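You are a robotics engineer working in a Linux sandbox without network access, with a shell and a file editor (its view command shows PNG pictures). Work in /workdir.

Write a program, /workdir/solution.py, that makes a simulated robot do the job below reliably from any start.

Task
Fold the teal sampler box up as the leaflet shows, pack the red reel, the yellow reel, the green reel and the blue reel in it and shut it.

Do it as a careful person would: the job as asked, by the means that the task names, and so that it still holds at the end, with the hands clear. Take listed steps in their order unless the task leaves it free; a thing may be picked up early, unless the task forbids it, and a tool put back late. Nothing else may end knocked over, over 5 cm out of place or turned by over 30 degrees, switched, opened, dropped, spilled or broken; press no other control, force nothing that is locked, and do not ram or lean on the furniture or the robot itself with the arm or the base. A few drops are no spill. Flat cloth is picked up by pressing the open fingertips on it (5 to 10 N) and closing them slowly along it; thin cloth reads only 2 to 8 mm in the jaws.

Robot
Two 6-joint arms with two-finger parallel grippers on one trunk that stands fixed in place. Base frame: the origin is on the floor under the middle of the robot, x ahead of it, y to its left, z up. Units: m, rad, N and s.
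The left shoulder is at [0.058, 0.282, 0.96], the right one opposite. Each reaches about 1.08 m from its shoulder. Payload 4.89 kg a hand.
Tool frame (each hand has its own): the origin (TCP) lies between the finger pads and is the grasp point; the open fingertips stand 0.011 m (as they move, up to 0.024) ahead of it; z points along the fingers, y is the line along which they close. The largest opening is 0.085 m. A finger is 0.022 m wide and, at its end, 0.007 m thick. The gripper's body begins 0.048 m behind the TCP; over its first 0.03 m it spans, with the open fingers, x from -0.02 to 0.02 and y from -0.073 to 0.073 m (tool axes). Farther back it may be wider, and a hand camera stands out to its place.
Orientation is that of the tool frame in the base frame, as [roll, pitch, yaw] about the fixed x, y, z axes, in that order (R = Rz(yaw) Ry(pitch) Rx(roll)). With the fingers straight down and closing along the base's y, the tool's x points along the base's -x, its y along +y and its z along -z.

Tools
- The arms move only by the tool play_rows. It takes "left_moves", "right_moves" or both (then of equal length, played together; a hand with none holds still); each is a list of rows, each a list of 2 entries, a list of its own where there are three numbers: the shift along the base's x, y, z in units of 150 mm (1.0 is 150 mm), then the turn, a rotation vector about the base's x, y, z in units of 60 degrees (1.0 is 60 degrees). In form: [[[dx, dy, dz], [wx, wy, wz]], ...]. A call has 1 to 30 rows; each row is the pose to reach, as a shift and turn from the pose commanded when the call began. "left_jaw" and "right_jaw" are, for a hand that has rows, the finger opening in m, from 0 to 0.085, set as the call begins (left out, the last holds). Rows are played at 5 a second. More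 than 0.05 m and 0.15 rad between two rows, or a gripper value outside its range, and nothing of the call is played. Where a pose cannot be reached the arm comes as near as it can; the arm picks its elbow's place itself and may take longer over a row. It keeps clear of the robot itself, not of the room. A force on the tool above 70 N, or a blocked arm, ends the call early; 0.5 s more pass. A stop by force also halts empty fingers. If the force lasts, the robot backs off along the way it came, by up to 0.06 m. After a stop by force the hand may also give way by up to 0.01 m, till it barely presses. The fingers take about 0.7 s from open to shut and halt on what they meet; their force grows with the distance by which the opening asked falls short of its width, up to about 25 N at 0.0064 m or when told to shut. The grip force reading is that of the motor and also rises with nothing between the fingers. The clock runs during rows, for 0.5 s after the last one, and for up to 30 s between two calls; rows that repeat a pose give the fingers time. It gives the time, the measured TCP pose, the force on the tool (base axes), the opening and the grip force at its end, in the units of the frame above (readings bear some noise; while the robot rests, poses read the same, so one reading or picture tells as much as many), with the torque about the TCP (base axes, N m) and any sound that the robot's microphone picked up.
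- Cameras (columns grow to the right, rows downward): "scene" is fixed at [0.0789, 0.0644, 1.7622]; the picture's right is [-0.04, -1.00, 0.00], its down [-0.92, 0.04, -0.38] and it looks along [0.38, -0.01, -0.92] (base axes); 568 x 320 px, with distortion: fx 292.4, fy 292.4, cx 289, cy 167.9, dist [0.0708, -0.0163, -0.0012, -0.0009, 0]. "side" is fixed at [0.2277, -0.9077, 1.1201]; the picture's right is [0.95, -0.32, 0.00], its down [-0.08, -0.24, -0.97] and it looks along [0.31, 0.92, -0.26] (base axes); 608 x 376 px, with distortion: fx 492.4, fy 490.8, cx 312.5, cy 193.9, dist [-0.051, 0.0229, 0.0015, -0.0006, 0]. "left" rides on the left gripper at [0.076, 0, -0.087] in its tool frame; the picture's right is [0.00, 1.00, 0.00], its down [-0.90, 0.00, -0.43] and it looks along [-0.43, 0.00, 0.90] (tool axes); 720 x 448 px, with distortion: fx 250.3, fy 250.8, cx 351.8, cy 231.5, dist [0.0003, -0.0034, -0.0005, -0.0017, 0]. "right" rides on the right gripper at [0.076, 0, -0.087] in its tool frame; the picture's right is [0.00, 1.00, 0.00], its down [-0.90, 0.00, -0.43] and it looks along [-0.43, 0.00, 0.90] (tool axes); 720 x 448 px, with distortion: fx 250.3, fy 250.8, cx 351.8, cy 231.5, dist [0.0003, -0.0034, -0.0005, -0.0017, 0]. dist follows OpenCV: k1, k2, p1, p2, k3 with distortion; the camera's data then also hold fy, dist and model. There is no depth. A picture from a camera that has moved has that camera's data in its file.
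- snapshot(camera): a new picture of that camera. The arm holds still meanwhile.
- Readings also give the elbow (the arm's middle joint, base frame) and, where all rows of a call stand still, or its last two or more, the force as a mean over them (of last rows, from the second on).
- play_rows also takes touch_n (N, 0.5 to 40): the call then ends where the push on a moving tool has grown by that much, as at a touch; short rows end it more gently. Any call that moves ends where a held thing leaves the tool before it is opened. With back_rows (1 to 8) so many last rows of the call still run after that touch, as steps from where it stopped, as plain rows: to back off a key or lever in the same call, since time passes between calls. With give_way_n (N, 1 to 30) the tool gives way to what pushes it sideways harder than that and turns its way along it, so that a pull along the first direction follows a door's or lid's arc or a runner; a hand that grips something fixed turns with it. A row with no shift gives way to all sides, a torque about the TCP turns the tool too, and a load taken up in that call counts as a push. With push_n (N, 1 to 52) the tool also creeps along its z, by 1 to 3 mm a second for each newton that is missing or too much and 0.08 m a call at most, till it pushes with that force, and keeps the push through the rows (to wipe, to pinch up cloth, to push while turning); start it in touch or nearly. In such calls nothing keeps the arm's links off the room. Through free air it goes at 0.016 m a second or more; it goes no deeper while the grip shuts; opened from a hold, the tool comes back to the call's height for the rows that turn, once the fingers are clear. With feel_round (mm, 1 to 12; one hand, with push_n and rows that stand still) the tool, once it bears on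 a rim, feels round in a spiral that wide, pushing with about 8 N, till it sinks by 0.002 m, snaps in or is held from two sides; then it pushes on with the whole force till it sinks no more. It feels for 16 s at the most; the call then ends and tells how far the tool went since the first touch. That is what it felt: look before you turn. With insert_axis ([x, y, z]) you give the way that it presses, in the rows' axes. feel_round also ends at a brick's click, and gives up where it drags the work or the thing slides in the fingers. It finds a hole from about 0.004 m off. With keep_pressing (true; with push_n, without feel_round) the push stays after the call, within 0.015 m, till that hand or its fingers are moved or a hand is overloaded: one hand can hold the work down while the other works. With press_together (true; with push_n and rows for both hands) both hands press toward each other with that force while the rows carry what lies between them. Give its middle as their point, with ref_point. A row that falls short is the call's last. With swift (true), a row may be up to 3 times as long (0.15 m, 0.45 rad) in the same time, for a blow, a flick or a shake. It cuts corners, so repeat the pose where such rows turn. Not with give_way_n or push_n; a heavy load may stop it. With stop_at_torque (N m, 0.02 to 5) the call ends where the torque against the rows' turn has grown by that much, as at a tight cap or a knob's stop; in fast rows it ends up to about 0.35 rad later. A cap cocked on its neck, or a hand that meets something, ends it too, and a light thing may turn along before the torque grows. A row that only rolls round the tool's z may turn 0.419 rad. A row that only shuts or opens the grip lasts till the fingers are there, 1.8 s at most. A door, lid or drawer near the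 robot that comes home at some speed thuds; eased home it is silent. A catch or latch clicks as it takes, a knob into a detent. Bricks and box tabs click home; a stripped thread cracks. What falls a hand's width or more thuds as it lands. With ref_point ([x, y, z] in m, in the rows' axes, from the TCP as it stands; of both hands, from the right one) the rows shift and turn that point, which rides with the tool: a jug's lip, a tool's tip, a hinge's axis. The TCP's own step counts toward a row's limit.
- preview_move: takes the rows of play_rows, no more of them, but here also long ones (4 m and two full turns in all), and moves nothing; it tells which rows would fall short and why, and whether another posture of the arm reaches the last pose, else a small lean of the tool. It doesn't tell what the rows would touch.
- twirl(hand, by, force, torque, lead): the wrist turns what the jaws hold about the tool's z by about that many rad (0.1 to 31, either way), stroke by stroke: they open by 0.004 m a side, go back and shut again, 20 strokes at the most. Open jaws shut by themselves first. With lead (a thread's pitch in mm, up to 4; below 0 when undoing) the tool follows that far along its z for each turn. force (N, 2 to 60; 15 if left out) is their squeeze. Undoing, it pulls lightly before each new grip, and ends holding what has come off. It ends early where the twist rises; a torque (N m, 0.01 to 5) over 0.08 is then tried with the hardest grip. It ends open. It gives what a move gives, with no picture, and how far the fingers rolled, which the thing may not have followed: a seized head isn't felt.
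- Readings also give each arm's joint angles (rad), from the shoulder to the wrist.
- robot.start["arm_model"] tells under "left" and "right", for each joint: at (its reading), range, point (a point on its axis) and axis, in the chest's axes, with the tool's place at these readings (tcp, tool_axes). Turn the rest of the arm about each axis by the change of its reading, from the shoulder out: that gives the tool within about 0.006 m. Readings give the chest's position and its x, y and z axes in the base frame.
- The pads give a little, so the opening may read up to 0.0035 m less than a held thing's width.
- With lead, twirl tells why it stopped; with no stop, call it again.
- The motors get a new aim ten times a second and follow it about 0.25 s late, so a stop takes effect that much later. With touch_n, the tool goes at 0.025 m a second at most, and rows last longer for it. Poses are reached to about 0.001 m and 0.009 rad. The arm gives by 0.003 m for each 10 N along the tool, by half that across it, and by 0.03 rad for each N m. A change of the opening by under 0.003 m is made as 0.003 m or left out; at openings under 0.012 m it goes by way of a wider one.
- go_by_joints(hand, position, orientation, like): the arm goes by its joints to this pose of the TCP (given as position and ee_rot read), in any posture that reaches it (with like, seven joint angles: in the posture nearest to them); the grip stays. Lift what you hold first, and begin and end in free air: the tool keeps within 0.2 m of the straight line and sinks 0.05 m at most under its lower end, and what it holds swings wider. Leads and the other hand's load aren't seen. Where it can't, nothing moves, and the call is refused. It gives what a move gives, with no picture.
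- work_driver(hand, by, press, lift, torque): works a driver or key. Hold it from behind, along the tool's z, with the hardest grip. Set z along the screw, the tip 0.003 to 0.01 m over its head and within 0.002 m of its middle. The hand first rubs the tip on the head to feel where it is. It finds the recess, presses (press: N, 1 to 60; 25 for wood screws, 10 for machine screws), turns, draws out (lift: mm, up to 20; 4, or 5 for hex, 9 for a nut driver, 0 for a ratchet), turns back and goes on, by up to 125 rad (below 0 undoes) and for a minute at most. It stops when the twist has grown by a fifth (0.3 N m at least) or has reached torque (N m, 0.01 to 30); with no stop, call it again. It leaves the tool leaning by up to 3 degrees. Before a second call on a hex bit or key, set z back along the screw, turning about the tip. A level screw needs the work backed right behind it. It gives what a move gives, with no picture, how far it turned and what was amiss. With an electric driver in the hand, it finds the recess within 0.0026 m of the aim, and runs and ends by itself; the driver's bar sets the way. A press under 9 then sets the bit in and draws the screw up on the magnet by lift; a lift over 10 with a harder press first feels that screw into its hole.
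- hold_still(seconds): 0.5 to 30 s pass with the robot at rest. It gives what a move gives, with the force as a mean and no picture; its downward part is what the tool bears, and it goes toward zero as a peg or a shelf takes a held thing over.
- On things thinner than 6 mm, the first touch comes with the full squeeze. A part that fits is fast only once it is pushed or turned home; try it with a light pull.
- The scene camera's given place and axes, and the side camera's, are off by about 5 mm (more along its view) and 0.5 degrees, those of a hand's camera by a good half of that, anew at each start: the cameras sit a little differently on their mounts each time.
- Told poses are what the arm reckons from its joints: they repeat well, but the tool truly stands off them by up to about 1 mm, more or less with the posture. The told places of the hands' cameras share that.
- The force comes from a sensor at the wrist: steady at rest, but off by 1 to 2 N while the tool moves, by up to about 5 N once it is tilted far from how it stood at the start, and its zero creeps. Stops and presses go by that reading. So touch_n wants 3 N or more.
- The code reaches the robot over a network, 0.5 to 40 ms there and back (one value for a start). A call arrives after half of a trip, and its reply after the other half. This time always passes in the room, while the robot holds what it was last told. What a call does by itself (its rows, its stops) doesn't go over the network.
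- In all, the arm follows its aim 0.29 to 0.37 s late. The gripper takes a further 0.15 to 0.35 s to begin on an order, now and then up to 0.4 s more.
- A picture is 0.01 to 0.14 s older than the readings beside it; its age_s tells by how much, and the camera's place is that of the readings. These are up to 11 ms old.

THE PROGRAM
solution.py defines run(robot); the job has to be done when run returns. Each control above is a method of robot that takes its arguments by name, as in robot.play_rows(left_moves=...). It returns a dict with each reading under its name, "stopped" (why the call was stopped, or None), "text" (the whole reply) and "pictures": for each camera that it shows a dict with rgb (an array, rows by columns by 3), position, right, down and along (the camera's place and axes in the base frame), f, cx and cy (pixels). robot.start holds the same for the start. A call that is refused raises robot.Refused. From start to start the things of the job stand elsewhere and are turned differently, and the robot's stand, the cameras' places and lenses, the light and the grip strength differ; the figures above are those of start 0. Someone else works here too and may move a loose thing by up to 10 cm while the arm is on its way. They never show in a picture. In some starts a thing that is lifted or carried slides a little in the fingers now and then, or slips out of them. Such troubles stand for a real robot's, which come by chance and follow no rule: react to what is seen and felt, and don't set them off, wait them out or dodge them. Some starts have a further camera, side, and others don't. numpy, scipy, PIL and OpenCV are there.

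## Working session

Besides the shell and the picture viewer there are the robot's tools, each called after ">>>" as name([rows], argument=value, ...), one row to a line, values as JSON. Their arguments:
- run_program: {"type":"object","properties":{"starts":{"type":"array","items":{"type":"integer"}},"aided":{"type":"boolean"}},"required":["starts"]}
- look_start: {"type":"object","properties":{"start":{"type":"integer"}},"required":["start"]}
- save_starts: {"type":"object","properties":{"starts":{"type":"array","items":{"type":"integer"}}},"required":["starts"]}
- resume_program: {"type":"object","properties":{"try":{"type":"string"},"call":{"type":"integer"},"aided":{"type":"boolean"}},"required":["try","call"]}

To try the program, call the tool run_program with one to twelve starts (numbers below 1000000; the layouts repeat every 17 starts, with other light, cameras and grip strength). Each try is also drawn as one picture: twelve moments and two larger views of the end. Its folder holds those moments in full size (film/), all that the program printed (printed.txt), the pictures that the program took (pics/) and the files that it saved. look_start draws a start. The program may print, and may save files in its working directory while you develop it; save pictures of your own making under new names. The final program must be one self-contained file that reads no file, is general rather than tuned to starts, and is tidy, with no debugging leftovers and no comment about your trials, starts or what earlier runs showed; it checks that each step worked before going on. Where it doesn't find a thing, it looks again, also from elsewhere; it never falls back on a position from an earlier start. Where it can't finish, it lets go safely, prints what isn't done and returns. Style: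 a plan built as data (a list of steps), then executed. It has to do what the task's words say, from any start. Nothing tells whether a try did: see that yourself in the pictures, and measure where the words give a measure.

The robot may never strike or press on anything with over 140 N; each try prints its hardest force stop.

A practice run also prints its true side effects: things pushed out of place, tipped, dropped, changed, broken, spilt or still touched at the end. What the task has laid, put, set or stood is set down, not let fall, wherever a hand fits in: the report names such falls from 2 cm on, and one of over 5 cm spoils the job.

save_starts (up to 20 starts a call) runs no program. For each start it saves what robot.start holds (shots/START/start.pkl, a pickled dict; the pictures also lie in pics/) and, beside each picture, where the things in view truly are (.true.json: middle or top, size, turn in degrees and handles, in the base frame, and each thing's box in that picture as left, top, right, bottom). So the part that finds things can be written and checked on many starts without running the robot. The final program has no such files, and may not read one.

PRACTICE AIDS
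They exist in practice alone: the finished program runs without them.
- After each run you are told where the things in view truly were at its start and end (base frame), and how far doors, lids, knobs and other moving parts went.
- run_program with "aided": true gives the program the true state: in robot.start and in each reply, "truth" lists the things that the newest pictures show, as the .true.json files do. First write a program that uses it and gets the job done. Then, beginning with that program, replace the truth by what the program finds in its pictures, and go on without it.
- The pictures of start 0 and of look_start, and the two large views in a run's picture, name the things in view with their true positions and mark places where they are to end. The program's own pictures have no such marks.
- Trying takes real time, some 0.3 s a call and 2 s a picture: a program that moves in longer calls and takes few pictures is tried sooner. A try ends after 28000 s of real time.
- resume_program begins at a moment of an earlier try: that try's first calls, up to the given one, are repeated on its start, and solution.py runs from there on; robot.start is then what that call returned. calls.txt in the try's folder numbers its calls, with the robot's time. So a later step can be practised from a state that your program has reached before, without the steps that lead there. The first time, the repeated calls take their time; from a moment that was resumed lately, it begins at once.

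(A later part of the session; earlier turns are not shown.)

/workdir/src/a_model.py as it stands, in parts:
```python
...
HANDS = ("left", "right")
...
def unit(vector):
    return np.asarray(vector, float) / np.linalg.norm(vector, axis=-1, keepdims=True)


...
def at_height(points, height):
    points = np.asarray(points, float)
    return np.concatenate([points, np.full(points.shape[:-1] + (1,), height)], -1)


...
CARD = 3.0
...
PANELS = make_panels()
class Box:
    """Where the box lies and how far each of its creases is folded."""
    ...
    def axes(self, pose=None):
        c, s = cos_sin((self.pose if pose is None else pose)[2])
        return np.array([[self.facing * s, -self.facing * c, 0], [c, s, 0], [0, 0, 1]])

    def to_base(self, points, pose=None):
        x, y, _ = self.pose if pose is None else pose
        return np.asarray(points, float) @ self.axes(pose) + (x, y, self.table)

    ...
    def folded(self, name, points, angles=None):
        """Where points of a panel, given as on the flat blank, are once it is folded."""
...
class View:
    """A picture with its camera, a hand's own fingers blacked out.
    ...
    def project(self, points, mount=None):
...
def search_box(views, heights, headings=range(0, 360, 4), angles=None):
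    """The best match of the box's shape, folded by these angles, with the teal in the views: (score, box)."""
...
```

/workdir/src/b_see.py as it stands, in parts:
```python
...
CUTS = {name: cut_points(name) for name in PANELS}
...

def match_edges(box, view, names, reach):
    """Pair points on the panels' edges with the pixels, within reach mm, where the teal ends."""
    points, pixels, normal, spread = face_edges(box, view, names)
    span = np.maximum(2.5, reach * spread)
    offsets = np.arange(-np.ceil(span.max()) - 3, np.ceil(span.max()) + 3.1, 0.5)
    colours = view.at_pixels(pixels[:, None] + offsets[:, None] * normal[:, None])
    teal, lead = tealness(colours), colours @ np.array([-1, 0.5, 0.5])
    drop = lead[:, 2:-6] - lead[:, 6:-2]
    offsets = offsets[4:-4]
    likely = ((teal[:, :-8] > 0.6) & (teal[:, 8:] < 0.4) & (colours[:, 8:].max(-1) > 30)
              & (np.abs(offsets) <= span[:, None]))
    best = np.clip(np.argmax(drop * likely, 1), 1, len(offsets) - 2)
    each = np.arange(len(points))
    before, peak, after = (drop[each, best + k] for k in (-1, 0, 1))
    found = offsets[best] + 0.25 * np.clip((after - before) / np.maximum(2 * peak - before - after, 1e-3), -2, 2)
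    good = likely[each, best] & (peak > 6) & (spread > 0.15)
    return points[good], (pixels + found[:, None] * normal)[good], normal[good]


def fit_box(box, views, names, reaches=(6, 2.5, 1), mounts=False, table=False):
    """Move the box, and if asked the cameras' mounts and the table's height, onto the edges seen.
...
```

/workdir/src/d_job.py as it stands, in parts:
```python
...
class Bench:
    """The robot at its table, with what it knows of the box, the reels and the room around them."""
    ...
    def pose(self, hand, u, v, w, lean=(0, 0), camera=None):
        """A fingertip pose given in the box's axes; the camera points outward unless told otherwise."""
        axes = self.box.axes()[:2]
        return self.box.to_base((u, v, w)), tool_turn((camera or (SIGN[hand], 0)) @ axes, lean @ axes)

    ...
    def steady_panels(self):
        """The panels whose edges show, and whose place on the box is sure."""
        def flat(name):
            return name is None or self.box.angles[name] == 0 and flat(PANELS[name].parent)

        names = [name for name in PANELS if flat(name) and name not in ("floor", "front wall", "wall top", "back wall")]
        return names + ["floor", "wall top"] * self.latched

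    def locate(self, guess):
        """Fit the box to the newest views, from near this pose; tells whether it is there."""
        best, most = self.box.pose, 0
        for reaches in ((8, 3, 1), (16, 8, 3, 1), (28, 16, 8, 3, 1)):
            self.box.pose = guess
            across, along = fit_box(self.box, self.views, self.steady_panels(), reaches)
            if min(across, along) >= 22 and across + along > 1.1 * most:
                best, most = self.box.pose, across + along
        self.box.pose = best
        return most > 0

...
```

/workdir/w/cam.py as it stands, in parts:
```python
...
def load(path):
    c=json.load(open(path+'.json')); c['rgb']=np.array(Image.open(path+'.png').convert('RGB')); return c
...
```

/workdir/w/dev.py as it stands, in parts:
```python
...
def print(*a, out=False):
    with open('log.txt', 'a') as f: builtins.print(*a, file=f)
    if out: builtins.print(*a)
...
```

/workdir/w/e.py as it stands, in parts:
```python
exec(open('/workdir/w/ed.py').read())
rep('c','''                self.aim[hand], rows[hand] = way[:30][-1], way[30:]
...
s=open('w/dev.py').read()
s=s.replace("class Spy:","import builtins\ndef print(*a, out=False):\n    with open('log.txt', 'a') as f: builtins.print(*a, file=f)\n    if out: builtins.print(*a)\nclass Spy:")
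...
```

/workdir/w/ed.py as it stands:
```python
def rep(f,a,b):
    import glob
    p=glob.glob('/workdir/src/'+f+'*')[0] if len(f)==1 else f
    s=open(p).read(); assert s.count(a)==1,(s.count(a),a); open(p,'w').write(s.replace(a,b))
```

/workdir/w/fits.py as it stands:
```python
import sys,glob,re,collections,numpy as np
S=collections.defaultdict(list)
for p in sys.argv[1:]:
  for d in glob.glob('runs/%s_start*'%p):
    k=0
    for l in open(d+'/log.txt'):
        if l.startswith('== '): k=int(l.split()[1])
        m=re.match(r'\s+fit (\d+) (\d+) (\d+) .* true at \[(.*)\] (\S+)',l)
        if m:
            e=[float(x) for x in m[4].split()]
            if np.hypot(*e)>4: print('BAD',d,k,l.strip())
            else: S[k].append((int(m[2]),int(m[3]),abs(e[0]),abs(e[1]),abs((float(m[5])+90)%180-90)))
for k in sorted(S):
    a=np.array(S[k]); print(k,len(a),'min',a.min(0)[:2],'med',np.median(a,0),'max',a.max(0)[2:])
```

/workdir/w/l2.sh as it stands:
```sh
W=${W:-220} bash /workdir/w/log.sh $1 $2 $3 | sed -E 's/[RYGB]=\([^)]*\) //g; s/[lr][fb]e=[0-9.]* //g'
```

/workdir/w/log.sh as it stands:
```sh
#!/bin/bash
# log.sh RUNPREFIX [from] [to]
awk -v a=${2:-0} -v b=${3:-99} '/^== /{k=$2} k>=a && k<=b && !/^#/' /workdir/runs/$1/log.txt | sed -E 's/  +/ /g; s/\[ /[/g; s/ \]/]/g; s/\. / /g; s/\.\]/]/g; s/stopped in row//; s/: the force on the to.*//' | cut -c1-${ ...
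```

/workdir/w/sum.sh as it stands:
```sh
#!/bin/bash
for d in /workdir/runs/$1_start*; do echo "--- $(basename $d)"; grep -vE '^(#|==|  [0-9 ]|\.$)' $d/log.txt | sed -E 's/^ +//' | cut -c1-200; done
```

```bash
cd /workdir && cat w/show.py; ls runs/044_start1006/pics/*.png | xargs -n1 basename | tr '\n' ' '; echo; ls runs/044_start1008/pics/*.png | xargs -n1 basename | tr '\n' ' '; echo; grep -n snapshot runs/044_start1006/calls.txt | awk '{print $1}' | cut -d: -f2 | tr '\n' ' '; python3 w/fits.py 045; bash w/sum.sh 045
```

```text
import sys, glob, os, numpy as np, cv2
from PIL import Image
# show.py RUN [cols] [width] names...   (RUN: number or 'last'); names: substrings of picture files
run=sys.argv[1]
d=sorted(glob.glob('runs/*'),key=lambda p:int(os.path.basename(p).split('_')[0]))[-1] if run=='last' else glob.glob('runs/%03d_*'%int(run))[0]
cols=int(sys.argv[2]); W=int(sys.argv[3]); names=sys.argv[4:]
fs=sorted(f for f in glob.glob(d+'/pics/*.png') if not os.path.basename(f).startswith('000'))
if names: fs=[f for n in names for f in sorted(glob.glob(d+'/pics/*.png')+glob.glob(d+'/*.png')+glob.glob(d+'/film/*.png')) if n in f[len(d):] and ('000_' in n or '/000_' not in f)]
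ims=[]
for f in fs:
    im=np.array(Image.open(f).convert('RGB'))
    if 'side' in f and os.environ.get('CROP'):
        a=list(map(int,os.environ['CROP'].split(','))); im=im[a[1]:a[3],a[0]:a[2]]
    if f.endswith(('_left.png','_right.png')): im=im[::-1,::-1]
    im=cv2.resize(im,(W,int(W*448/720)),interpolation=cv2.INTER_CUBIC if W>im.shape[1] else cv2.INTER_AREA)
    im=(255*(im/255)**0.75).astype(np.uint8)
    cv2.putText(im,os.path.basename(f)[:-4],(4,16),0,0.55,(255,255,0),2); ims.append(im)
while len(ims)%cols: ims.append(np.zeros_like(ims[0]))
Image.fromarray(np.vstack([np.hstack(ims[i:i+cols]) for i in range(0,len(ims),cols)])).save('w/a.png'); print(d,len(fs))
000_left.png 000_right.png 000_scene.png 000_side.png 001_scene.png 003_left.png 004_right.png 007_left.png 008_right.png 013_left.png 014_right.png 020_left.png 021_right.png 037_left.png 038_right.png 055_left.png 056_right.png 073_left.png 074_right.png 090_left.png 091_right.png 117_left.png 118_right.png 122_left.png 123_right.png 128_left.png 129_right.png 143_left.png 144_right.png 158_left.png 159_right.png 173_left.png 174_right.png 184_left.png 185_right.png 188_left.png 198_left.png 200_left.png 203_left.png 204_right.png 206_left.png 207_right.png 209_left.png 210_right.png 213_left.png 222_left.png 225_left.png 234_left.png 236_left.png 246_left.png 248_left.png 249_right.png 252_left.png 253_right.png 255_left.png 256_right.png 258_left.png 259_right.png 261_left.png 269_left.png 270_right.png 272_left.png 273_right.png 275_left.png 276_right.png 278_left.png 279_right.png 281_left.png 291_left.png 294_left.png 295_right.png 297_left.png 298_right.png 301_left.png 302_right.png 304_left.png 305_right.png 307_left.png 308_right.png 310_left.png 311_right.png 313_left.png 314_right.png 316_left.png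 317_right.png 320_left.png 321_right.png 323_left.png 324_right.png 327_left.png 328_right.png 330_left.png 331_right.png 333_left.png 334_right.png 336_left.png 337_right.png 340_left.png 341_right.png 343_left.png 344_right.png 346_left.png 347_right.png 349_left.png 350_right.png 352_left.png 353_right.png 355_left.png 356_right.png 360_left.png 361_right.png 363_left.png 364_right.png 366_left.png 367_right.png 369_left.png 370_right.png 372_left.png 373_right.png 375_left.png 376_right.png 378_left.png 379_right.png 382_left.png 383_right.png 385_left.png 386_right.png 388_left.png 389_right.png 
000_left.png 000_right.png 000_scene.png 000_side.png 001_scene.png 003_left.png 004_right.png 007_left.png 008_right.png 013_left.png 014_right.png 031_left.png 032_right.png 049_left.png 050_right.png 067_left.png 068_right.png 084_left.png 085_right.png 118_left.png 119_right.png 139_left.png 140_right.png 
1 3 4 6 7 11 12 16 17 29 30 42 43 56 57 70 71 92 93 97 98 102 103 115 116 128 129 141 142 151 152 154 163 165 168 169 171 172 174 175 177 186 188 197 199 208 210 211 213 214 216 217 219 220 222 229 230 232 233 235 236 238 239 241 250 253 254 256 257 259 260 262 263 265 266 268 269 271 272 274 275 277 278 280 281 284 285 287 288 290 291 293 294 296 297 299 300 302 303 305 306 308 309 311 312 315 316 318 319 321 322 324 325 327 328 330 331 333 334 336 337 339 340 342 343 0 9 min [262. 172.] med [6.14e+02 2.95e+02 8.00e-01 3.00e-01 5.00e-01] max [1.2 0.6 0.5]
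1 2 min [261. 160.] med [2.645e+02 1.745e+02 3.500e-01 3.500e-01 1.500e-01] max [0.4 0.4 0.2]
2 4 min [203. 151.] med [2.070e+02 1.595e+02 4.000e-01 2.000e-01 2.000e-01] max [1.1 0.5 0.5]
3 3 min [141. 147.] med [144.  158.    0.2   0.3   0.2] max [1.1 0.5 0.4]
4 3 min [144.  99.] med [148.  106.    0.7   0.3   0.2] max [0.7 0.5 0.4]
5 3 min [146.  98.] med [148.  113.    0.8   0.3   0.2] max [1.  0.8 0.3]
6 3 min [115. 161.] med [116.  162.    0.6   0.6   0.2] max [1.8 1.2 0.4]
7 6 min [115. 161.] med [116.5  164.5    0.9    0.6    0.35] max [1.2 0.8 0.4]
8 3 min [ 94. 139.] med [102.  147.    0.7   1.1   0.6] max [0.8 1.4 0.8]
9 3 min [ 69. 136.] med [ 69.  136.    0.6   1.2   0.4] max [1.3 1.3 0.4]
10 3 min [38. 78.] med [38.  78.   0.5  1.2  0.1] max [1.3 1.6 0.3]
11 3 min [34. 37.] med [37.  37.   1.1  0.1  0.1] max [1.9 0.1 0.2]
14 1 min [37. 37.] med [37.  37.   1.5  0.   0. ] max [1.5 0.  0. ]
16 3 min [35. 34.] med [35.  36.   0.8  0.1  0. ] max [1.3 0.2 0.1]
--- 045_start1000
pack the green reel: the reel has been moved
DONE 454.5
--- 045_start1006
DONE 443.1
--- 045_start1008
fold the right side up: the card's edge slipped off the finger
DONE 454.3
```

```bash
cd /workdir && sed -i "s|else glob.glob('runs/%03d_\*'%int(run))\[0\]|else glob.glob('runs/'+run+'*')[0]|" w/show.py && python3 w/show.py 044_start1006 3 480 184_ 185_ 198_ 203_ 204_ 222_ 248_ 249_ 252_
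```

```text
runs/044_start1006 9
```

View /workdir/w/a.png

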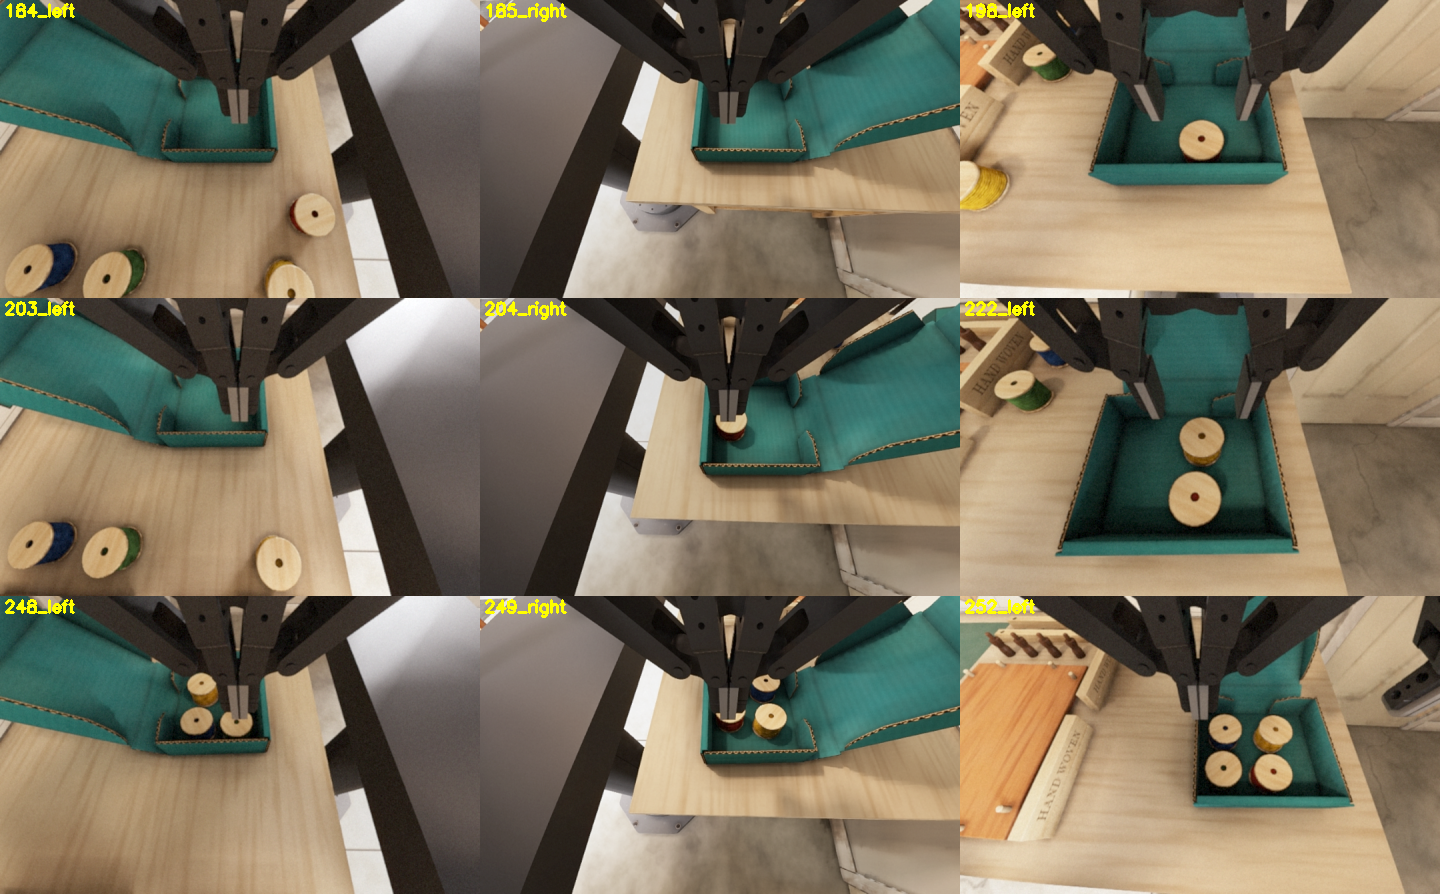

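```bash
cd /workdir && cat > w/rp.py <<'E'
import glob, json, os, sys
for f in ('a_model','b_see','c_arms','d_job'): exec(open('/workdir/src/%s.py'%f).read())
from PIL import Image
np.set_printoptions(precision=1, suppress=True, linewidth=200)
def views(d, nums, mounts):
    V=[]
    for n in nums:
        p=glob.glob('%s/pics/%03d_*.png'%(d,n))[0]
        pic=json.load(open(p[:-4]+'.json')); pic['rgb']=np.array(Image.open(p).convert('RGB'))
        V.append(View(p[:-4].split('_')[-1],pic,mounts))
    return V
def surveyed(d):
    mounts={h:np.zeros(6) for h in HANDS}
    nums=[int(os.path.basename(p)[:3]) for p in sorted(glob.glob(d+'/pics/*.png')) if '000_' not in os.path.basename(p)][1:5]
    V=views(d,nums,mounts); box=search_box(V,[745])[1]
    names=[n for n in PANELS if n not in ("floor", "front wall", "wall top", "back wall")]
    fit_box(box,V,names,(14,8,4,2,1),mounts=True)
    return box,mounts
E
cat > w/t12.py <<'E'
exec(open('/workdir/w/rp.py').read())
d='runs/044_start1006'; box,m=surveyed(d); print(box.pose,m)
box.angles.update({"front wall": 89.4, "wall top": 80, "inner wall": 99,'left side':89,'right side':89})
for nums in ((184,185),(203,204),(248,249)):
  V=views(d,nums,m); print(nums,[v.place for v in V])
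  for names in (['floor','wall top'],['floor','wall top','left side','right side']):
    for guess in ((365,2,0),(368,6,1),(365,20,0)):
      out=[]
      for r in ((8,3,1),(16,8,3,1),(28,16,8,3,1)):
        box.pose=np.array(guess,float); c=fit_box(box,V,names,r); out.append('%d/%d %s'%(*c,box.pose))
      print('  ',len(names),guess,*out)
E
python3 w/t12.py
```

```text
[421.3  -1.2  -0.5] {'left': array([-3.8, -1.1,  3.1,  0. , -0.1,  0.3]), 'right': array([ 2.3, -1.3,  0.8,  0.1,  0.1, -0.2])}
(184, 185) [array([339.7, 153. , 980.3]), array([ 348.9, -170.7,  982. ])]
   2 (365, 2, 0) 45/42 [363.1  -8.    1. ] 38/34 [373.2  -7.7   1.3] 38/34 [373.2  -7.7   1.3]
   2 (368, 6, 1) 34/41 [362.7  14.2   1. ] 35/41 [362.7  14.2   1. ] 38/34 [373.2  -7.7   1.3]
   2 (365, 20, 0) 34/41 [362.7  14.2   1. ] 35/41 [362.7  14.2   1. ] 34/41 [362.7  14.2   1. ]
   4 (365, 2, 0) 116/42 [363.   -8.3   0.9] 129/34 [373.2  -8.2   1.3] 129/34 [373.2  -8.2   1.3]
   4 (368, 6, 1) 34/41 [362.7  14.2   1. ] 35/41 [362.7  14.2   1. ] 129/33 [373.2  -8.2   1.3]
   4 (365, 20, 0) 34/41 [362.7  14.2   1. ] 35/41 [362.7  14.2   1. ] 114/42 [363.1  -8.3   1. ]
(203, 204) [array([329.5, 174.2, 980.5]), array([ 335. , -147.8,  982. ])]
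   2 (365, 2, 0) 34/37 [365.7   9.    0.9] 34/27 [372.9   9.1   1. ] 34/37 [365.7   9.    0.9]
   2 (368, 6, 1) 34/37 [365.7   9.    0.9] 34/37 [365.7   9.    0.9] 34/37 [365.7   9.    0.9]
   2 (365, 20, 0) 26/32 [365.7   9.3   0.4] 34/37 [365.7   9.    0.9] 34/37 [365.7   9.    0.9]
   4 (365, 2, 0) 34/37 [365.7   9.    0.9] 34/37 [365.7   9.    0.9] 104/32 [373.2  -8.1   0.9]
   4 (368, 6, 1) 34/37 [365.7   9.    0.9] 34/37 [365.7   9.    0.9] 104/32 [373.2  -8.1   0.9]
   4 (365, 20, 0) 26/32 [365.7   9.3   0.4] 34/37 [365.7   9.    0.9] 34/37 [365.7   9.    0.9]
(248, 249) [array([332.1, 169.7, 980.1]), array([ 337.7, -153.4,  981.3])]
   2 (365, 2, 0) 50/38 [366.8   1.6   3.1] 58/34 [374.4   2.1   2.4] 59/34 [374.4   2.1   2.3]
   2 (368, 6, 1) 51/38 [366.8   1.6   3.2] 59/34 [374.4   2.1   2.3] 32/38 [365.8  22.    2.9]
   2 (365, 20, 0) 32/32 [366.2  22.    2.7] 32/36 [366.1  22.    2.8] 60/34 [374.4   2.1   2.3]
   4 (365, 2, 0) 111/38 [367.1   1.7   2.8] 123/34 [374.4   2.    2.3] 123/34 [374.4   2.    2.3]
   4 (368, 6, 1) 116/36 [367.2   1.7   2.7] 123/34 [374.4   2.    2.3] 124/34 [374.4   2.    2.3]
   4 (365, 20, 0) 34/32 [366.3  22.    2.7] 33/35 [366.2  22.    2.7] 34/37 [366.1  22.    2.8]
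```

```bash
cd /workdir && nproc && cat > w/t13.py <<'E'
exec(open('/workdir/w/rp.py').read())
import re
from multiprocessing import Pool
cv2.setNumThreads(1)
def cases(d):
    L=open(d+'/log.txt').read().splitlines()
    calls=[int(l.split()[0]) for l in open(d+'/calls.txt') if 'snapshot' in l]
    pics=[int(os.path.basename(p)[:3]) for p in sorted(glob.glob(d+'/pics/*.png')) if '000_' not in os.path.basename(p)]
    P=dict(zip(calls,pics)); last=None
    for l in L:
        if l.startswith('   fit'): last=l
        if l.startswith('#S') and last:
            S=json.loads(l[3:]); n=int(last.split()[1]); e=[float(x) for x in re.findall(r'-?\d+\.?\d*',last.split('true at')[1])]
            if S['index'] not in (13,14,15,16): yield d,S,(P[n-1],P[n]),e
            last=None
def work(c):
    d,S,nums,e=c; b=Bench.__new__(Bench); b.box=Box(*S['pose'],S['table']); b.box.angles=S['angles']; b.latched=S['latched']
    b.views=views(d,nums,{h:np.array(m) for h,m in S['mounts'].items()})
    T=np.append(b.box.to_base((e[0],e[1],0))[:2],b.box.pose[2]-e[2]); A=b.box.axes()[:2,:2]
    rng=np.random.default_rng(nums[0]); out=[]
    for s,t in ((2,.5),(8,2),(15,4),(25,8),(60,15)):
        g=T+np.append(s*unit(rng.normal(size=2)),t*rng.uniform(-1,1)); ok=b.locate(g); err=b.box.pose-T
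        cnt=fit_box(b.box,b.views,b.steady_panels(),(1,)) if ok else (0,0)
        out.append((S['index']-1,s,ok,*(A@err[:2]),err[2],*cnt))
    return out
if __name__=='__main__':
    steps=eval(sys.argv[1])
    C=[c for d in sorted(glob.glob('runs/04[135]_start*')) for c in cases(d) if c[1]['index']-1 in steps]
    R=np.array([r for o in Pool().map(work,C) for r in o],float)
    for k in steps:
        for s in (2,8,15,25,60):
            r=R[(R[:,0]==k)&(R[:,1]==s)]; ok=r[:,2]>0; bad=ok&((np.abs(r[:,3:5]).max(1)>4.5)|(np.abs(r[:,5])>2)); g=r[ok&~bad]
            print(k,s,'n',len(r),'miss',(~ok).sum(),'WRONG',bad.sum(),r[bad][:3,3:].round().tolist() if bad.any() else '',*(('mean',g[:,3:6].mean(0),'sd',g[:,3:6].std(0),'mincount',g[:,6:].min(0)) if s==2 else ()))
E
export OMP_NUM_THREADS=1 OPENBLAS_NUM_THREADS=1; time python3 w/t13.py "(3,5,6,10,11,16)"
```

```text
2
3 2 n 25 miss 0 WRONG 0  mean [0.  0.1 0. ] sd [0.6 0.8 0.3] mincount [133. 111.]
3 8 n 25 miss 0 WRONG 0 
3 15 n 25 miss 0 WRONG 0 
3 25 n 25 miss 0 WRONG 0 
3 60 n 25 miss 9 WRONG 0 
5 2 n 25 miss 0 WRONG 0  mean [0.2 0.1 0. ] sd [0.6 0.8 0.3] mincount [138.  98.]
5 8 n 25 miss 0 WRONG 0 
5 15 n 25 miss 0 WRONG 0 
5 25 n 25 miss 0 WRONG 0 
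5 60 n 25 miss 15 WRONG 0 
6 2 n 24 miss 0 WRONG 0  mean [-0.   1.1  0. ] sd [1.  0.8 0.4] mincount [106. 118.]
6 8 n 24 miss 0 WRONG 0 
6 15 n 24 miss 0 WRONG 0 
6 25 n 24 miss 1 WRONG 2 [[1.0, -39.0, 1.0, 63.0, 35.0], [0.0, -39.0, -1.0, 36.0, 30.0]]
6 60 n 24 miss 7 WRONG 10 [[-23.0, -40.0, -1.0, 30.0, 49.0], [-21.0, -40.0, -0.0, 36.0, 69.0], [-23.0, 0.0, 0.0, 32.0, 116.0]]
10 2 n 24 miss 0 WRONG 0  mean [ 0.2  1.5 -0.2] sd [1.1 0.9 0.4] mincount [36. 76.]
10 8 n 24 miss 0 WRONG 0 
10 15 n 24 miss 0 WRONG 0 
10 25 n 24 miss 1 WRONG 5 [[21.0, 0.0, -1.0, 25.0, 68.0], [1.0, -48.0, 0.0, 37.0, 61.0], [1.0, -48.0, -0.0, 44.0, 70.0]]
10 60 n 24 miss 12 WRONG 12 [[21.0, -0.0, -0.0, 25.0, 68.0], [24.0, -47.0, -0.0, 34.0, 71.0], [21.0, 0.0, 0.0, 24.0, 68.0]]
11 2 n 24 miss 0 WRONG 0  mean [ 0.2  0.6 -0.1] sd [1.  0.8 0.3] mincount [34. 34.]
11 8 n 24 miss 0 WRONG 10 [[1.0, -10.0, -0.0, 32.0, 44.0], [2.0, -11.0, -1.0, 41.0, 48.0], [-0.0, -10.0, -0.0, 39.0, 48.0]]
11 15 n 24 miss 0 WRONG 15 [[-20.0, -10.0, -0.0, 28.0, 44.0], [-0.0, -10.0, 0.0, 51.0, 45.0], [2.0, -11.0, -1.0, 41.0, 48.0]]
11 25 n 24 miss 0 WRONG 13 [[-22.0, -11.0, 0.0, 33.0, 44.0], [24.0, -11.0, -0.0, 33.0, 48.0], [22.0, -10.0, -0.0, 32.0, 48.0]]
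11 60 n 24 miss 12 WRONG 12 [[0.0, -10.0, 0.0, 48.0, 45.0], [24.0, -11.0, -0.0, 33.0, 48.0], [21.0, -10.0, 1.0, 30.0, 44.0]]
16 2 n 24 miss 0 WRONG 0  mean [ 0.2  0.6 -0.1] sd [1.1 0.8 0.4] mincount [34. 34.]
16 8 n 24 miss 0 WRONG 3 [[-1.0, -10.0, -0.0, 37.0, 47.0], [-1.0, -9.0, 1.0, 33.0, 46.0], [1.0, -10.0, 1.0, 55.0, 44.0]]
16 15 n 24 miss 0 WRONG 13 [[1.0, -10.0, -1.0, 34.0, 43.0], [-0.0, -10.0, 1.0, 33.0, 45.0], [-0.0, -10.0, 0.0, 38.0, 45.0]]
16 25 n 24 miss 0 WRONG 14 [[1.0, -10.0, -1.0, 33.0, 43.0], [-22.0, -10.0, 1.0, 26.0, 44.0], [2.0, -11.0, -0.0, 62.0, 49.0]]
16 60 n 24 miss 18 WRONG 6 [[-22.0, -10.0, 1.0, 25.0, 44.0], [22.0, 1.0, -0.0, 26.0, 32.0], [0.0, -10.0, 0.0, 65.0, 46.0]]
real	2m3.885s
user	3m49.173s
sys	0m0.977s
```

```bash
cd /workdir && python3 - <<'E'
exec(open('/workdir/w/ed.py').read())
rep('b', '''def match_edges(box, view, names, reach):
    """Pair points on the panels' edges with the pixels, within reach mm, where the teal ends."""
''', '''def covered(box, view, pixels):
    """Which of these pixels the box fills."""
    shape = np.zeros(view.rgb.shape[:2], np.uint8)
    for name, panel in PANELS.items():
        corners = view.project(box.to_base(box.folded(name, at_height(panel.outline, CARD / 2))))
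        cv2.fillPoly(shape, [np.round(corners).astype(np.int32)], 1)
    return cv2.remap(shape, pixels[None].astype(np.float32), None, cv2.INTER_NEAREST)[0] > 0


def match_edges(box, view, names, reach):
    """Pair points on the panels' edges with the pixels, within reach mm, where the box's teal ends."""
''')
rep('b', '''    good = likely[each, best] & (peak > 6) & (spread > 0.15)
''', '''    good = likely[each, best] & (peak > 6) & (spread > 0.15) & ~covered(box, view, pixels + 4 * normal)
''')
rep('d', '''["floor", "wall top"] * self.latched''', '''["floor", "wall top", "left side", "right side"] * self.latched''')
rep('d', 'if min(across, along) >= 22 and', 'if across >= 45 and along >= 22 and')
E
export OMP_NUM_THREADS=1 OPENBLAS_NUM_THREADS=1; time python3 w/t13.py "(5,6,10,11,16)"
```

```text
5 2 n 25 miss 0 WRONG 0  mean [0.2 0.1 0. ] sd [0.6 0.8 0.3] mincount [138.  98.]
5 8 n 25 miss 0 WRONG 0 
5 15 n 25 miss 0 WRONG 0 
5 25 n 25 miss 0 WRONG 0 
5 60 n 25 miss 16 WRONG 0 
6 2 n 24 miss 0 WRONG 0  mean [-0.   1.1  0. ] sd [1.  0.8 0.4] mincount [107. 118.]
6 8 n 24 miss 0 WRONG 0 
6 15 n 24 miss 0 WRONG 0 
6 25 n 24 miss 0 WRONG 0 
6 60 n 24 miss 10 WRONG 0 
10 2 n 24 miss 1 WRONG 0  mean [ 0.5  1.4 -0.1] sd [0.9 0.8 0.4] mincount [47. 75.]
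10 8 n 24 miss 1 WRONG 0 
10 15 n 24 miss 1 WRONG 0 
10 25 n 24 miss 2 WRONG 0 
10 60 n 24 miss 22 WRONG 0 
11 2 n 24 miss 13 WRONG 0  mean [ 0.5  0.5 -0. ] sd [0.6 0.8 0.3] mincount [40. 36.]
11 8 n 24 miss 14 WRONG 0 
11 15 n 24 miss 13 WRONG 0 
11 25 n 24 miss 14 WRONG 0 
11 60 n 24 miss 24 WRONG 0 
16 2 n 24 miss 14 WRONG 0  mean [ 0.3  0.4 -0.2] sd [0.7 0.8 0.2] mincount [35. 35.]
16 8 n 24 miss 14 WRONG 0 
16 15 n 24 miss 14 WRONG 0 
16 25 n 24 miss 14 WRONG 0 
16 60 n 24 miss 24 WRONG 0 
real	2m2.371s
user	3m46.153s
sys	0m0.590s
```

```bash
cd /workdir && python3 - <<'E'
exec(open('/workdir/w/ed.py').read())
rep('b', '''    good = likely[each, best] & (peak > 6) & (spread > 0.15) & ~covered(box, view, pixels + 4 * normal)
''', '''    # A cut edge is brown and shows against anything; a crease only shows against the table.
    cut = np.repeat([name not in ("floor", "wall top") for name in names], [len(CUTS[name][0]) for name in names])
    good = likely[each, best] & (peak > 6) & (spread > 0.15) & (cut | ~covered(box, view, pixels + 4 * normal))
''')
rep('b', "where the box's teal ends", "where the teal ends")
rep('d', 'if across >= 45 and', 'if across >= 55 and')
E
export OMP_NUM_THREADS=1 OPENBLAS_NUM_THREADS=1; time python3 w/t13.py "(6,9,10,11,16)"
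```

```text
6 2 n 24 miss 0 WRONG 0  mean [0.2 1.1 0.1] sd [0.9 0.8 0.4] mincount [140. 122.]
6 8 n 24 miss 0 WRONG 0 
6 15 n 24 miss 0 WRONG 0 
6 25 n 24 miss 0 WRONG 0 
6 60 n 24 miss 10 WRONG 0 
9 2 n 24 miss 0 WRONG 0  mean [0.2 1.2 0. ] sd [0.9 0.8 0.4] mincount [109.  81.]
9 8 n 24 miss 0 WRONG 0 
9 15 n 24 miss 0 WRONG 0 
9 25 n 24 miss 0 WRONG 0 
9 60 n 24 miss 20 WRONG 0 
10 2 n 24 miss 0 WRONG 0  mean [ 0.4  1.5 -0.1] sd [0.9 0.9 0.4] mincount [83. 74.]
10 8 n 24 miss 0 WRONG 0 
10 15 n 24 miss 0 WRONG 0 
10 25 n 24 miss 1 WRONG 0 
10 60 n 24 miss 23 WRONG 0 
11 2 n 24 miss 0 WRONG 0  mean [ 0.4  0.6 -0. ] sd [0.7 0.8 0.3] mincount [67. 34.]
11 8 n 24 miss 0 WRONG 0 
11 15 n 24 miss 0 WRONG 0 
11 25 n 24 miss 0 WRONG 0 
11 60 n 24 miss 23 WRONG 0 
16 2 n 24 miss 0 WRONG 0  mean [ 0.4  0.6 -0. ] sd [0.6 0.8 0.3] mincount [61. 34.]
16 8 n 24 miss 0 WRONG 0 
16 15 n 24 miss 0 WRONG 0 
16 25 n 24 miss 0 WRONG 0 
16 60 n 24 miss 22 WRONG 0 
real	1m56.961s
user	3m44.222s
sys	0m0.695s
```

```bash
cd /workdir && python3 - <<'E'
exec(open('/workdir/w/ed.py').read())
rep('d', 'if across >= 55 and', 'if across >= 48 and')
E
for d in runs/043_start* runs/045_start*; do echo "-- $d"; W=200 bash w/log.sh $(basename $d) 6 6 | awk '/roll_front/{c++} c>=2' | grep -vE "rise:|hover|fit|reels" | sed -E 's/[RYGB]=\([^)]*\) //g; s/[lr][fb]e=[0-9.]* //g; s/[lr]s=[0-9.]* //g; s/^ *[0-9]+ [a-z_]+:[0-9]+//; s/heard/H/' | sed -n '3p;5,12p' | cut -c1-150; done 2>&1 | head -120
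```

```text
-- runs/043_start201
 l[-35.5 -69.6 7.2] F[-1.1 -2.8 3.9] o9.5 box=(422,-181,746,-104,0) iw=122.0 wt=57.2 
 r[29.8 -67.7 51.2] F[1.6 -4.8 27.3] iw=119.8 wt=59.6 
 l[-34.8 -68.8 5.6] F[0.4 2.8 0.8] o10.1 r[29.7 -67.1 49.9] F[1.7 -3.8 27.9] iw=107.2 wt=73.0 
 l[-35.1 -70 5.9] F[-0.3 0.9 0.8] o13.2 r[29.7 -66.8 49.4] F[1.8 -2.6 31.4] iw=99.8 wt=79.8 H: click, click 
 l[-35.4 -70 9.9] F[0.1 -0.2 0.4] o40.3 iw=98.7 
-- runs/043_start204
 l[-35 -69.2 7] F[0.1 0.3 2] o9.5 iw=122.2 wt=56.9 
 r[29.7 -65.3 51.8] F[1.6 0.9 26.1] iw=119.2 wt=60.3 
 l[-35.4 -69.1 5.8] F[0.1 2.4 1] o11.2 r[29.7 -65.1 50.8] F[1.5 1.3 27.7] box=(426,-114,746,-87,0) iw=107.4 wt=70.6 
 l[-35.5 -69.4 6] F[0.2 1.1 0.6] o13.5 r[29.8 -65.2 50.8] F[1.9 -0.1 33.4] 
 l[-34.9 -69.3 6.1] F[0.4 0.8 0.7] o9.5 r[29.7 -64.9 50.4] F[1.9 0.8 37.3] iw=104.5 wt=75.8 
 l[-35 -69.6 6.2] F[0 1.3 0.2] o11.5 r[29.7 -64.6 48.8] F[1.9 1.9 37.8] iw=90.8 wt=89.8 H: click, click 
 l[-35.1 -69.2 10.4] F[0.1 0.6 0.5] o40.5 
-- runs/043_start208
 l[-35.3 -69.3 6.9] F[0.2 -0.6 1.6] o9.6 wt=57.4 
 r[29.4 -67 51.9] F[1.2 -2.2 28.8] iw=119.5 wt=60.0 
 l[-35.5 -68.3 6.1] F[0.4 3.1 0.2] o11.2 r[29.1 -66.6 50.8] F[1.1 -2.2 30.2] iw=108.1 wt=69.5 
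 l[-35.6 -68.6 6.3] F[-0 0.6 0.3] o13.5 r[29.1 -66.6 50.9] F[0.9 -2.1 35.2] 
 l[-35.5 -69.4 6] F[0.7 3 0.4] o9.6 r[29.2 -66.6 50.1] F[0.9 -2.9 39.5] iw=104.2 wt=76.2 
 l[-35.3 -69.8 6.2] F[0.2 0.9 0.7] o12.5 r[29.1 -66 49.5] F[1.4 -1.5 41.3] iw=94.0 wt=86.6 H: click, click 
 l[-34.9 -69.6 10.4] F[0.4 0.7 -0.1] o40.3 iw=92.7 wt=87.9 
-- runs/043_start211
 l[-35.6 -68.8 8.4] F[-0.2 -2.6 1.9] o9.1 fw=90.1 iw=108.7 wt=71.6 
 r[29.8 -65.3 50.6] F[1.7 4.5 21.6] iw=107.8 
 l[-35.3 -68 6.2] F[0.5 -0.2 -0.9] o9.6 r[29.8 -65.5 49.2] F[1.3 2.6 19.9] iw=92.2 wt=88.4 H: click, click 
 l[-34.7 -69 10.3] F[0.3 -0.1 -0.6] o40.0 iw=90.6 
-- runs/043_start212
 l[-35.2 -68.8 6.3] F[-1.1 -0.8 0.3] o9.6 wt=57.2 
 r[29.9 -65.9 52.1] F[-0.1 -3 28.3] iw=119.8 wt=59.6 
 l[-35.3 -68.7 6.1] F[0.5 1 0.1] o9.6 r[30.1 -64.9 50] F[1.8 0.6 27.8] iw=103.5 wt=76.9 
 l[-35.4 -68.9 6.2] F[1 -0 0.1] o13.3 r[30.1 -64.4 49.7] F[1.4 1 29.9] iw=98.9 wt=80.3 H: click, click 
 l[-35 -68.7 10] F[0.8 0.3 -0.4] o40.3 
-- runs/043_start215
 l[-35.3 -69.3 6.8] F[1.6 -0.8 2.9] o10.1 iw=122.4 wt=56.6 
 r[30.4 -66.6 51.6] F[0.5 -3.2 25.9] iw=118.9 wt=60.5 
 l[-35.7 -69 5.8] F[1.1 1.8 0.6] o10.1 r[30.5 -66.1 49.8] F[0.1 -0.2 24.6] iw=98.7 wt=81.8 H: click, click 
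 l[-35.3 -69.6 9.9] F[0.7 0.1 0.4] o40.5 
-- runs/043_start216
 l[-35.1 -68.1 6] F[0.4 0.3 0.8] o9.5 box=(398,-111,746,-101,0) iw=121.8 wt=57.4 
 r[30.1 -66.2 52.1] F[4.3 -0.4 28] iw=119.5 wt=60.0 
 l[-35 -68.7 5.8] F[0 -0 0.3] o9.5 r[29.8 -64.9 50.1] F[4 0.8 26.9] iw=100.4 wt=80.1 H: click, click 
 l[-34.6 -68.5 10] F[0.1 0.3 -0.4] o40.5 iw=99.3 
-- runs/043_start222
 l[-35.5 -69.3 7.1] F[-0.9 -1.5 1.9] o9.6 fw=90.7 iw=122.5 wt=56.6 
 r[29.9 -66.4 52.2] F[0.6 -2.6 22.9] iw=119.6 wt=59.9 
 l[-35 -70.1 5.6] F[0.1 1.3 -0.1] o9.9 r[29.9 -65.6 50.5] F[1.3 0.8 22.6] box=(556,-10,747,-95,0) iw=104.5 wt=75.8 
 l[-34.9 -69 6.1] F[-0 0.8 -0.6] o12.8 r[29.8 -65.7 50] F[0.8 0.3 24.5] fw=89.5 iw=98.1 wt=80.9 H: click, click 
 l[-35.2 -69.2 10.4] F[-0.1 0.6 -1] o39.7 
-- runs/043_start24
 l[-35.2 -69.1 6] F[0.8 -4.5 -0.1] o9.1 iw=122.0 wt=57.2 
 r[30.1 -66.3 52.2] F[1.3 2.6 23.4] iw=119.7 wt=59.7 
 l[-35.4 -69.1 6.2] F[0.4 -1 -0.4] o10.1 r[30.2 -66 50.1] F[1.4 3.3 22.4] box=(525,-167,747,69,0) fw=89.6 iw=99.8 wt=80.3 H: click, click 
 l[-34.6 -69 10.5] F[0.7 -0.1 -0.4] o39.5 iw=98.6 
-- runs/043_start240
 l[-35.2 -69.6 6.9] F[1.4 -2.3 2.6] o9.9 box=(569,-58,746,-101,0) fw=90.7 iw=123.1 wt=55.7 
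 r[29.9 -66.2 52.1] F[1.8 -1.8 23.8] iw=119.4 wt=60.1 
 l[-35.6 -69.7 5.5] F[0.2 1 -0.2] o12.0 r[29.9 -65.9 50.5] F[2.9 0.7 22.9] box=(569,-57,746,-101,0) fw=89.7 iw=106.6 wt=70.7 
 l[-35.6 -69.7 5.5] F[-0.2 1.1 -0.5] o12.0 r[29.9 -65.9 50.5] F[3.6 -0 28.7] 
 l[-35.9 -70.3 5.4] F[-0.5 -0.9 0.2] o9.7 r[29.7 -65.7 50] F[4.2 -0 32.4] iw=105.6 wt=74.8 
 l[-34.6 -70.2 6.3] F[0.4 -0.9 0.1] o11.6 r[29.2 -65.8 49.3] F[2.9 1.1 33.3] iw=96.0 wt=83.2 H: click, click 
 l[-35 -70.2 9.5] F[0.6 -0.8 0.3] o39.6 
-- runs/043_start258
 l[-34.6 -69.1 7.5] F[1.3 -1.3 3.9] o9.5 iw=122.2 wt=57.0 
 r[29.9 -65.1 51.8] F[2.8 0 24.7] iw=119.2 wt=60.2 
 l[-35.3 -68.9 6.6] F[0 3.5 1] o13.3 r[29.8 -65.2 50.7] F[4.4 0.7 26.3] box=(415,3,746,-88,0) fw=89.5 iw=104.7 wt=70.9 
 l[-35.3 -68.9 6.5] F[0.3 1.1 -0.4] o12.9 r[29.8 -65.1 50.7] F[3.5 1.5 30.6] 
 l[-35.5 -69.7 6.3] F[-0.6 -1 1.2] o9.5 r[29.5 -64.7 50.3] F[3.7 1.5 34.4] wt=76.1 
 l[-34.7 -69.1 6] F[0.1 0.6 0.3] o11.8 r[29.3 -64.4 49.1] F[4.1 2.1 35.4] iw=93.8 wt=86.7 H: click, click 
 l[-35.2 -69.4 10.3] F[0.3 0.4 -0] o39.5 iw=91.5 wt=89.1 
-- runs/043_start55
 l[-35.6 -69.6 7.1] F[-0.2 -0.3 2.7] o9.6 iw=122.1 wt=57.1 
 r[29.7 -65.2 51.7] F[2.2 0.7 27.5] iw=119.0 wt=60.4 
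 l[-35.4 -69.5 6.1] F[-0.1 2 0.8] o11.5 r[29.5 -65.8 50.7] F[1.5 2.7 26.2] iw=107.0 wt=70.7 
 l[-35.4 -69.7 6.3] F[-0 1 0.5] o14.1 r[29.5 -65.8 50.7] F[2.6 0.1 32.3] 
 l[-34.7 -70 6.4] F[0.6 0.8 0.4] o9.6 r[29.4 -65.6 50.3] F[2.7 1.7 36.8] wt=73.6 
 l[-34.9 -69.6 6.6] F[-0 0.3 0.7] o11.5 r[29.4 -65.3 48.5] F[2.4 2 38.3] iw=90.7 wt=90.0 H: click, click 
 l[-35.6 -70.4 9.4] F[-0.5 0.3 0.5] o40.7 
-- runs/045_start1000
 l[-35.2 -69.1 7] F[0.5 -1.9 2] o9.7 iw=121.8 wt=57.4 
 r[30 -65 51.4] F[0.6 1.7 27.6] iw=119.7 wt=59.7 
 l[-35.3 -69.5 5.5] F[0.4 -0.1 0.2] o10.1 r[30.1 -64.8 49.9] F[0.1 2.2 26.6] fw=89.6 iw=100.1 wt=80.3 H: click, click 
 l[-34.9 -69.4 9.5] F[0.5 -0.4 0.2] o40.3 iw=98.6 
-- runs/045_start1006
 l[-35.1 -68.9 6.5] F[-0.8 -1.2 2.7] o9.7 iw=121.8 wt=57.4 
 r[30.2 -65.4 51.7] F[2.8 -0.4 25.2] iw=119.4 wt=60.1 
 l[-35.2 -69.4 5.4] F[-0.1 1 0.4] o10.1 r[30.3 -65.2 50.8] F[4.6 1.5 26.8] box=(412,-6,747,-88,0) iw=108.5 wt=71.7 
 l[-35.2 -68.6 6.4] F[0.5 -0 -0.1] o13.1 r[30.1 -65.6 49.8] F[4 1.4 28.8] fw=89.4 iw=96.0 wt=83.0 H: click, click 
 l[-35.1 -68.7 10.2] F[0.3 0.4 -0.1] o40.1 
-- runs/045_start1008
 l[-35.1 -70.1 6.8] F[0.7 -0.7 2.7] o9.9 box=(406,-70,746,-95,0) iw=123.2 wt=55.5 
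 r[30.5 -67.1 51.7] F[3.6 -0.9 26.3] iw=119.2 wt=60.3 
 l[-35.3 -69.5 6.4] F[0.6 2.3 -0.2] o11.8 r[30.5 -67 50.7] F[4 -0.9 27.3] box=(406,-70,746,-95,0) iw=107.7 wt=70.1 
 l[-34.8 -70.4 6.4] F[0.7 0.3 -0] o14.1 r[30.5 -66.8 50.6] F[4.6 -1.9 32.2] 
 l[-34.9 -69.9 5.4] F[3.1 2.9 -0] o9.9 r[30.2 -66.6 49.8] F[3.1 -2 37] iw=101.4 wt=79.1 
 l[-35 -70.8 6.4] F[0.7 0.3 -0.3] o12.2 r[30.2 -66.1 49.1] F[3.3 -0.9 39.4] iw=94.7 wt=85.9 H: click, click 
 l[-35.5 -71.1 10.2] F[0.7 -0.1 -0.3] o39.9 iw=92.7 wt=87.9 
```

```bash
cd /workdir && cat > w/probe.py <<'E'
import numpy as np
from scipy.spatial.transform import Rotation
def run(robot):
    robot.snapshot(camera='right'); robot.snapshot(camera='left')
    r=robot.hold_still(seconds=0.5)
    t=r['truth']; t=t['things'] if isinstance(t,dict) else t
    b=[x for x in t if x['name']=='teal sampler box'][0]; a=np.radians(b['yaw'])
    A=np.array([[np.cos(a),np.sin(a),0],[-np.sin(a),np.cos(a),0],[0,0,1]]); o=np.array([*b['centre'][:2],.745])*1000
    print({x['name'][17:]:x['now'] for x in t if 'now' in x}, b['centre'], b['yaw'], b['tilt'])
    for h in ('left','right'):
        p=1000*np.array(r[h+'_position'])+Rotation.from_euler('xyz',r[h+'_ee_rot']).apply((0,0,23.8))
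        print(h,(A@(p-o)).round(1),(A@r[h+'_contact_force']).round(1),r[h+'_opening'])
E
cp w/probe.py solution.py
```

```text
(no output)
```

>>> resume_program(try="044_start1008", call=80, aided=true)

```text
start 1008: the program ran to its end; ended at 170 s after 3 calls; force stops 0; side effects: sampler front is still touched; sampler roll is still touched; sampler inner is still touched; picture: runs/046_start1008/film.png
truly, at the start (base frame, m): teal sampler box middle [0.406, -0.078, 0.746], turned -97.0 degrees; red reel middle [0.332, 0.13, 0.761], turned -52.0 degrees; teal sampler box inside top [0.407, -0.078, 0.748], turned -97.0 degrees; yellow reel middle [0.618, 0.081, 0.761], turned 95.0 degrees; green reel middle [0.422, 0.13, 0.761], turned -91.0 degrees; blue reel middle [0.55, 0.154, 0.761], turned -68.0 degrees; teal sampler box lid middle [0.587, -0.1, 0.746], turned to 0.0 degrees (shut 90.0, open 0.0); teal sampler box back wall middle [0.499, -0.09, 0.746], turned to -0.0 degrees (shut 90.0, open 0.0); teal sampler box right lid wing middle [0.579, -0.194, 0.746], turned to 0.0 degrees (shut 90.0, open 0.0); teal sampler box right back ear middle [0.486, -0.193, 0.746], turned to 0.0 degrees (shut 90.0, open 0.0); teal sampler box left lid wing middle [0.602, -0.008, 0.746], turned to 0.0 degrees (shut 90.0, open 0.0); teal sampler box lid flap middle [0.671, -0.111, 0.746], turned to 0.0 degrees (shut 90.0, open 0.0); teal sampler box left back ear middle [0.511, 0.014, 0.746], turned to 0.0 degrees (shut 90.0, open 0.0); show tray leaflet middle [0.804, 0.475, 0.884], turned -90.0 degrees; corner post middle [0.57, 0.385, 0.768], turned -90.0 degrees; corner post middle [0.57, 0.435, 0.768], turned -90.0 degrees
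truly, at the end (base frame, m): teal sampler box middle [0.408, -0.079, 0.747], turned -96.0 degrees; red reel middle [0.332, 0.13, 0.761], turned -52.0 degrees; teal sampler box inside top [0.409, -0.08, 0.749], turned -96.0 degrees; yellow reel middle [0.618, 0.081, 0.761], turned 95.0 degrees; green reel middle [0.422, 0.13, 0.761], turned -91.0 degrees; blue reel middle [0.55, 0.154, 0.761], turned -68.0 degrees; teal sampler box left front ear middle [0.346, -0.018, 0.77], turned to 90.0 degrees (shut 90.0, open 0.0); teal sampler box inner wall middle [0.343, -0.072, 0.773], turned to 118.8 degrees (shut 90.0, open 0.0); teal sampler box front wall middle [0.336, -0.071, 0.769], turned to 90.5 degrees (shut 90.0, open 0.0); teal sampler box wall top middle [0.34, -0.072, 0.793], turned to 60.6 degrees (shut 90.0, open 0.0); teal sampler box right front ear middle [0.334, -0.125, 0.77], turned to 90.0 degrees (shut 90.0, open 0.0); teal sampler box left side middle [0.417, 0.002, 0.77], turned to 87.9 degrees (shut 90.0, open 0.0); teal sampler box right side middle [0.398, -0.161, 0.77], turned to 87.9 degrees (shut 90.0, open 0.0); teal sampler box left back ear middle [0.483, -0.031, 0.771], turned to 85.9 degrees (shut 90.0, open 0.0); teal sampler box right back ear middle [0.47, -0.144, 0.771], turned to 86.6 degrees (shut 90.0, open 0.0); teal sampler box back wall middle [0.501, -0.09, 0.748], turned to -0.7 degrees (shut 90.0, open 0.0)
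truly, parts that move: teal sampler box lid turns from 90 (shut) to 0 (open) degrees: 0 at the start, 0 to 0 on the way, 0 at the end; teal sampler box back wall turns from 90 (shut) to 0 (open) degrees: -0 at the start, -0.7 to 0.3 on the way, -0.7 at the end; teal sampler box right lid wing turns from 90 (shut) to 0 (open) degrees: 0 at the start, 0 to 0 on the way, -0 at the end; teal sampler box right back ear turns from 90 (shut) to 0 (open) degrees: 0 at the start, -50.3 to 167.2 on the way, 86.6 at the end; teal sampler box left lid wing turns from 90 (shut) to 0 (open) degrees: 0 at the start, 0 to 0 on the way, -0 at the end; teal sampler box lid flap turns from 90 (shut) to 0 (open) degrees: 0 at the start, 0 to 0 on the way, 0 at the end; teal sampler box left back ear turns from 90 (shut) to 0 (open) degrees: 0 at the start, -52.3 to 166.1 on the way, 85.9 at the end; teal sampler box left side turns from 90 (shut) to 0 (open) degrees: 0 at the start, 0 to 152.7 on the way, 87.9 at the end
{'left front ear': 90.0, 'inner wall': 118.8, 'front wall': 90.5, 'wall top': 60.6, 'right front ear': 90.0, 'left side': 87.9, 'right side': 87.9, 'left back ear': 85.9, 'right back ear': 86.6, 'back wall': -0.7} [0.408, -0.079, 0.747] -96.0 0
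left [-35.8 -68.4   6.5] [ 0.5 -0.7  1.3] 0.0091
right [ 28.8 -67.   51.8] [ 1.8  0.3 26. ] 0.0
```

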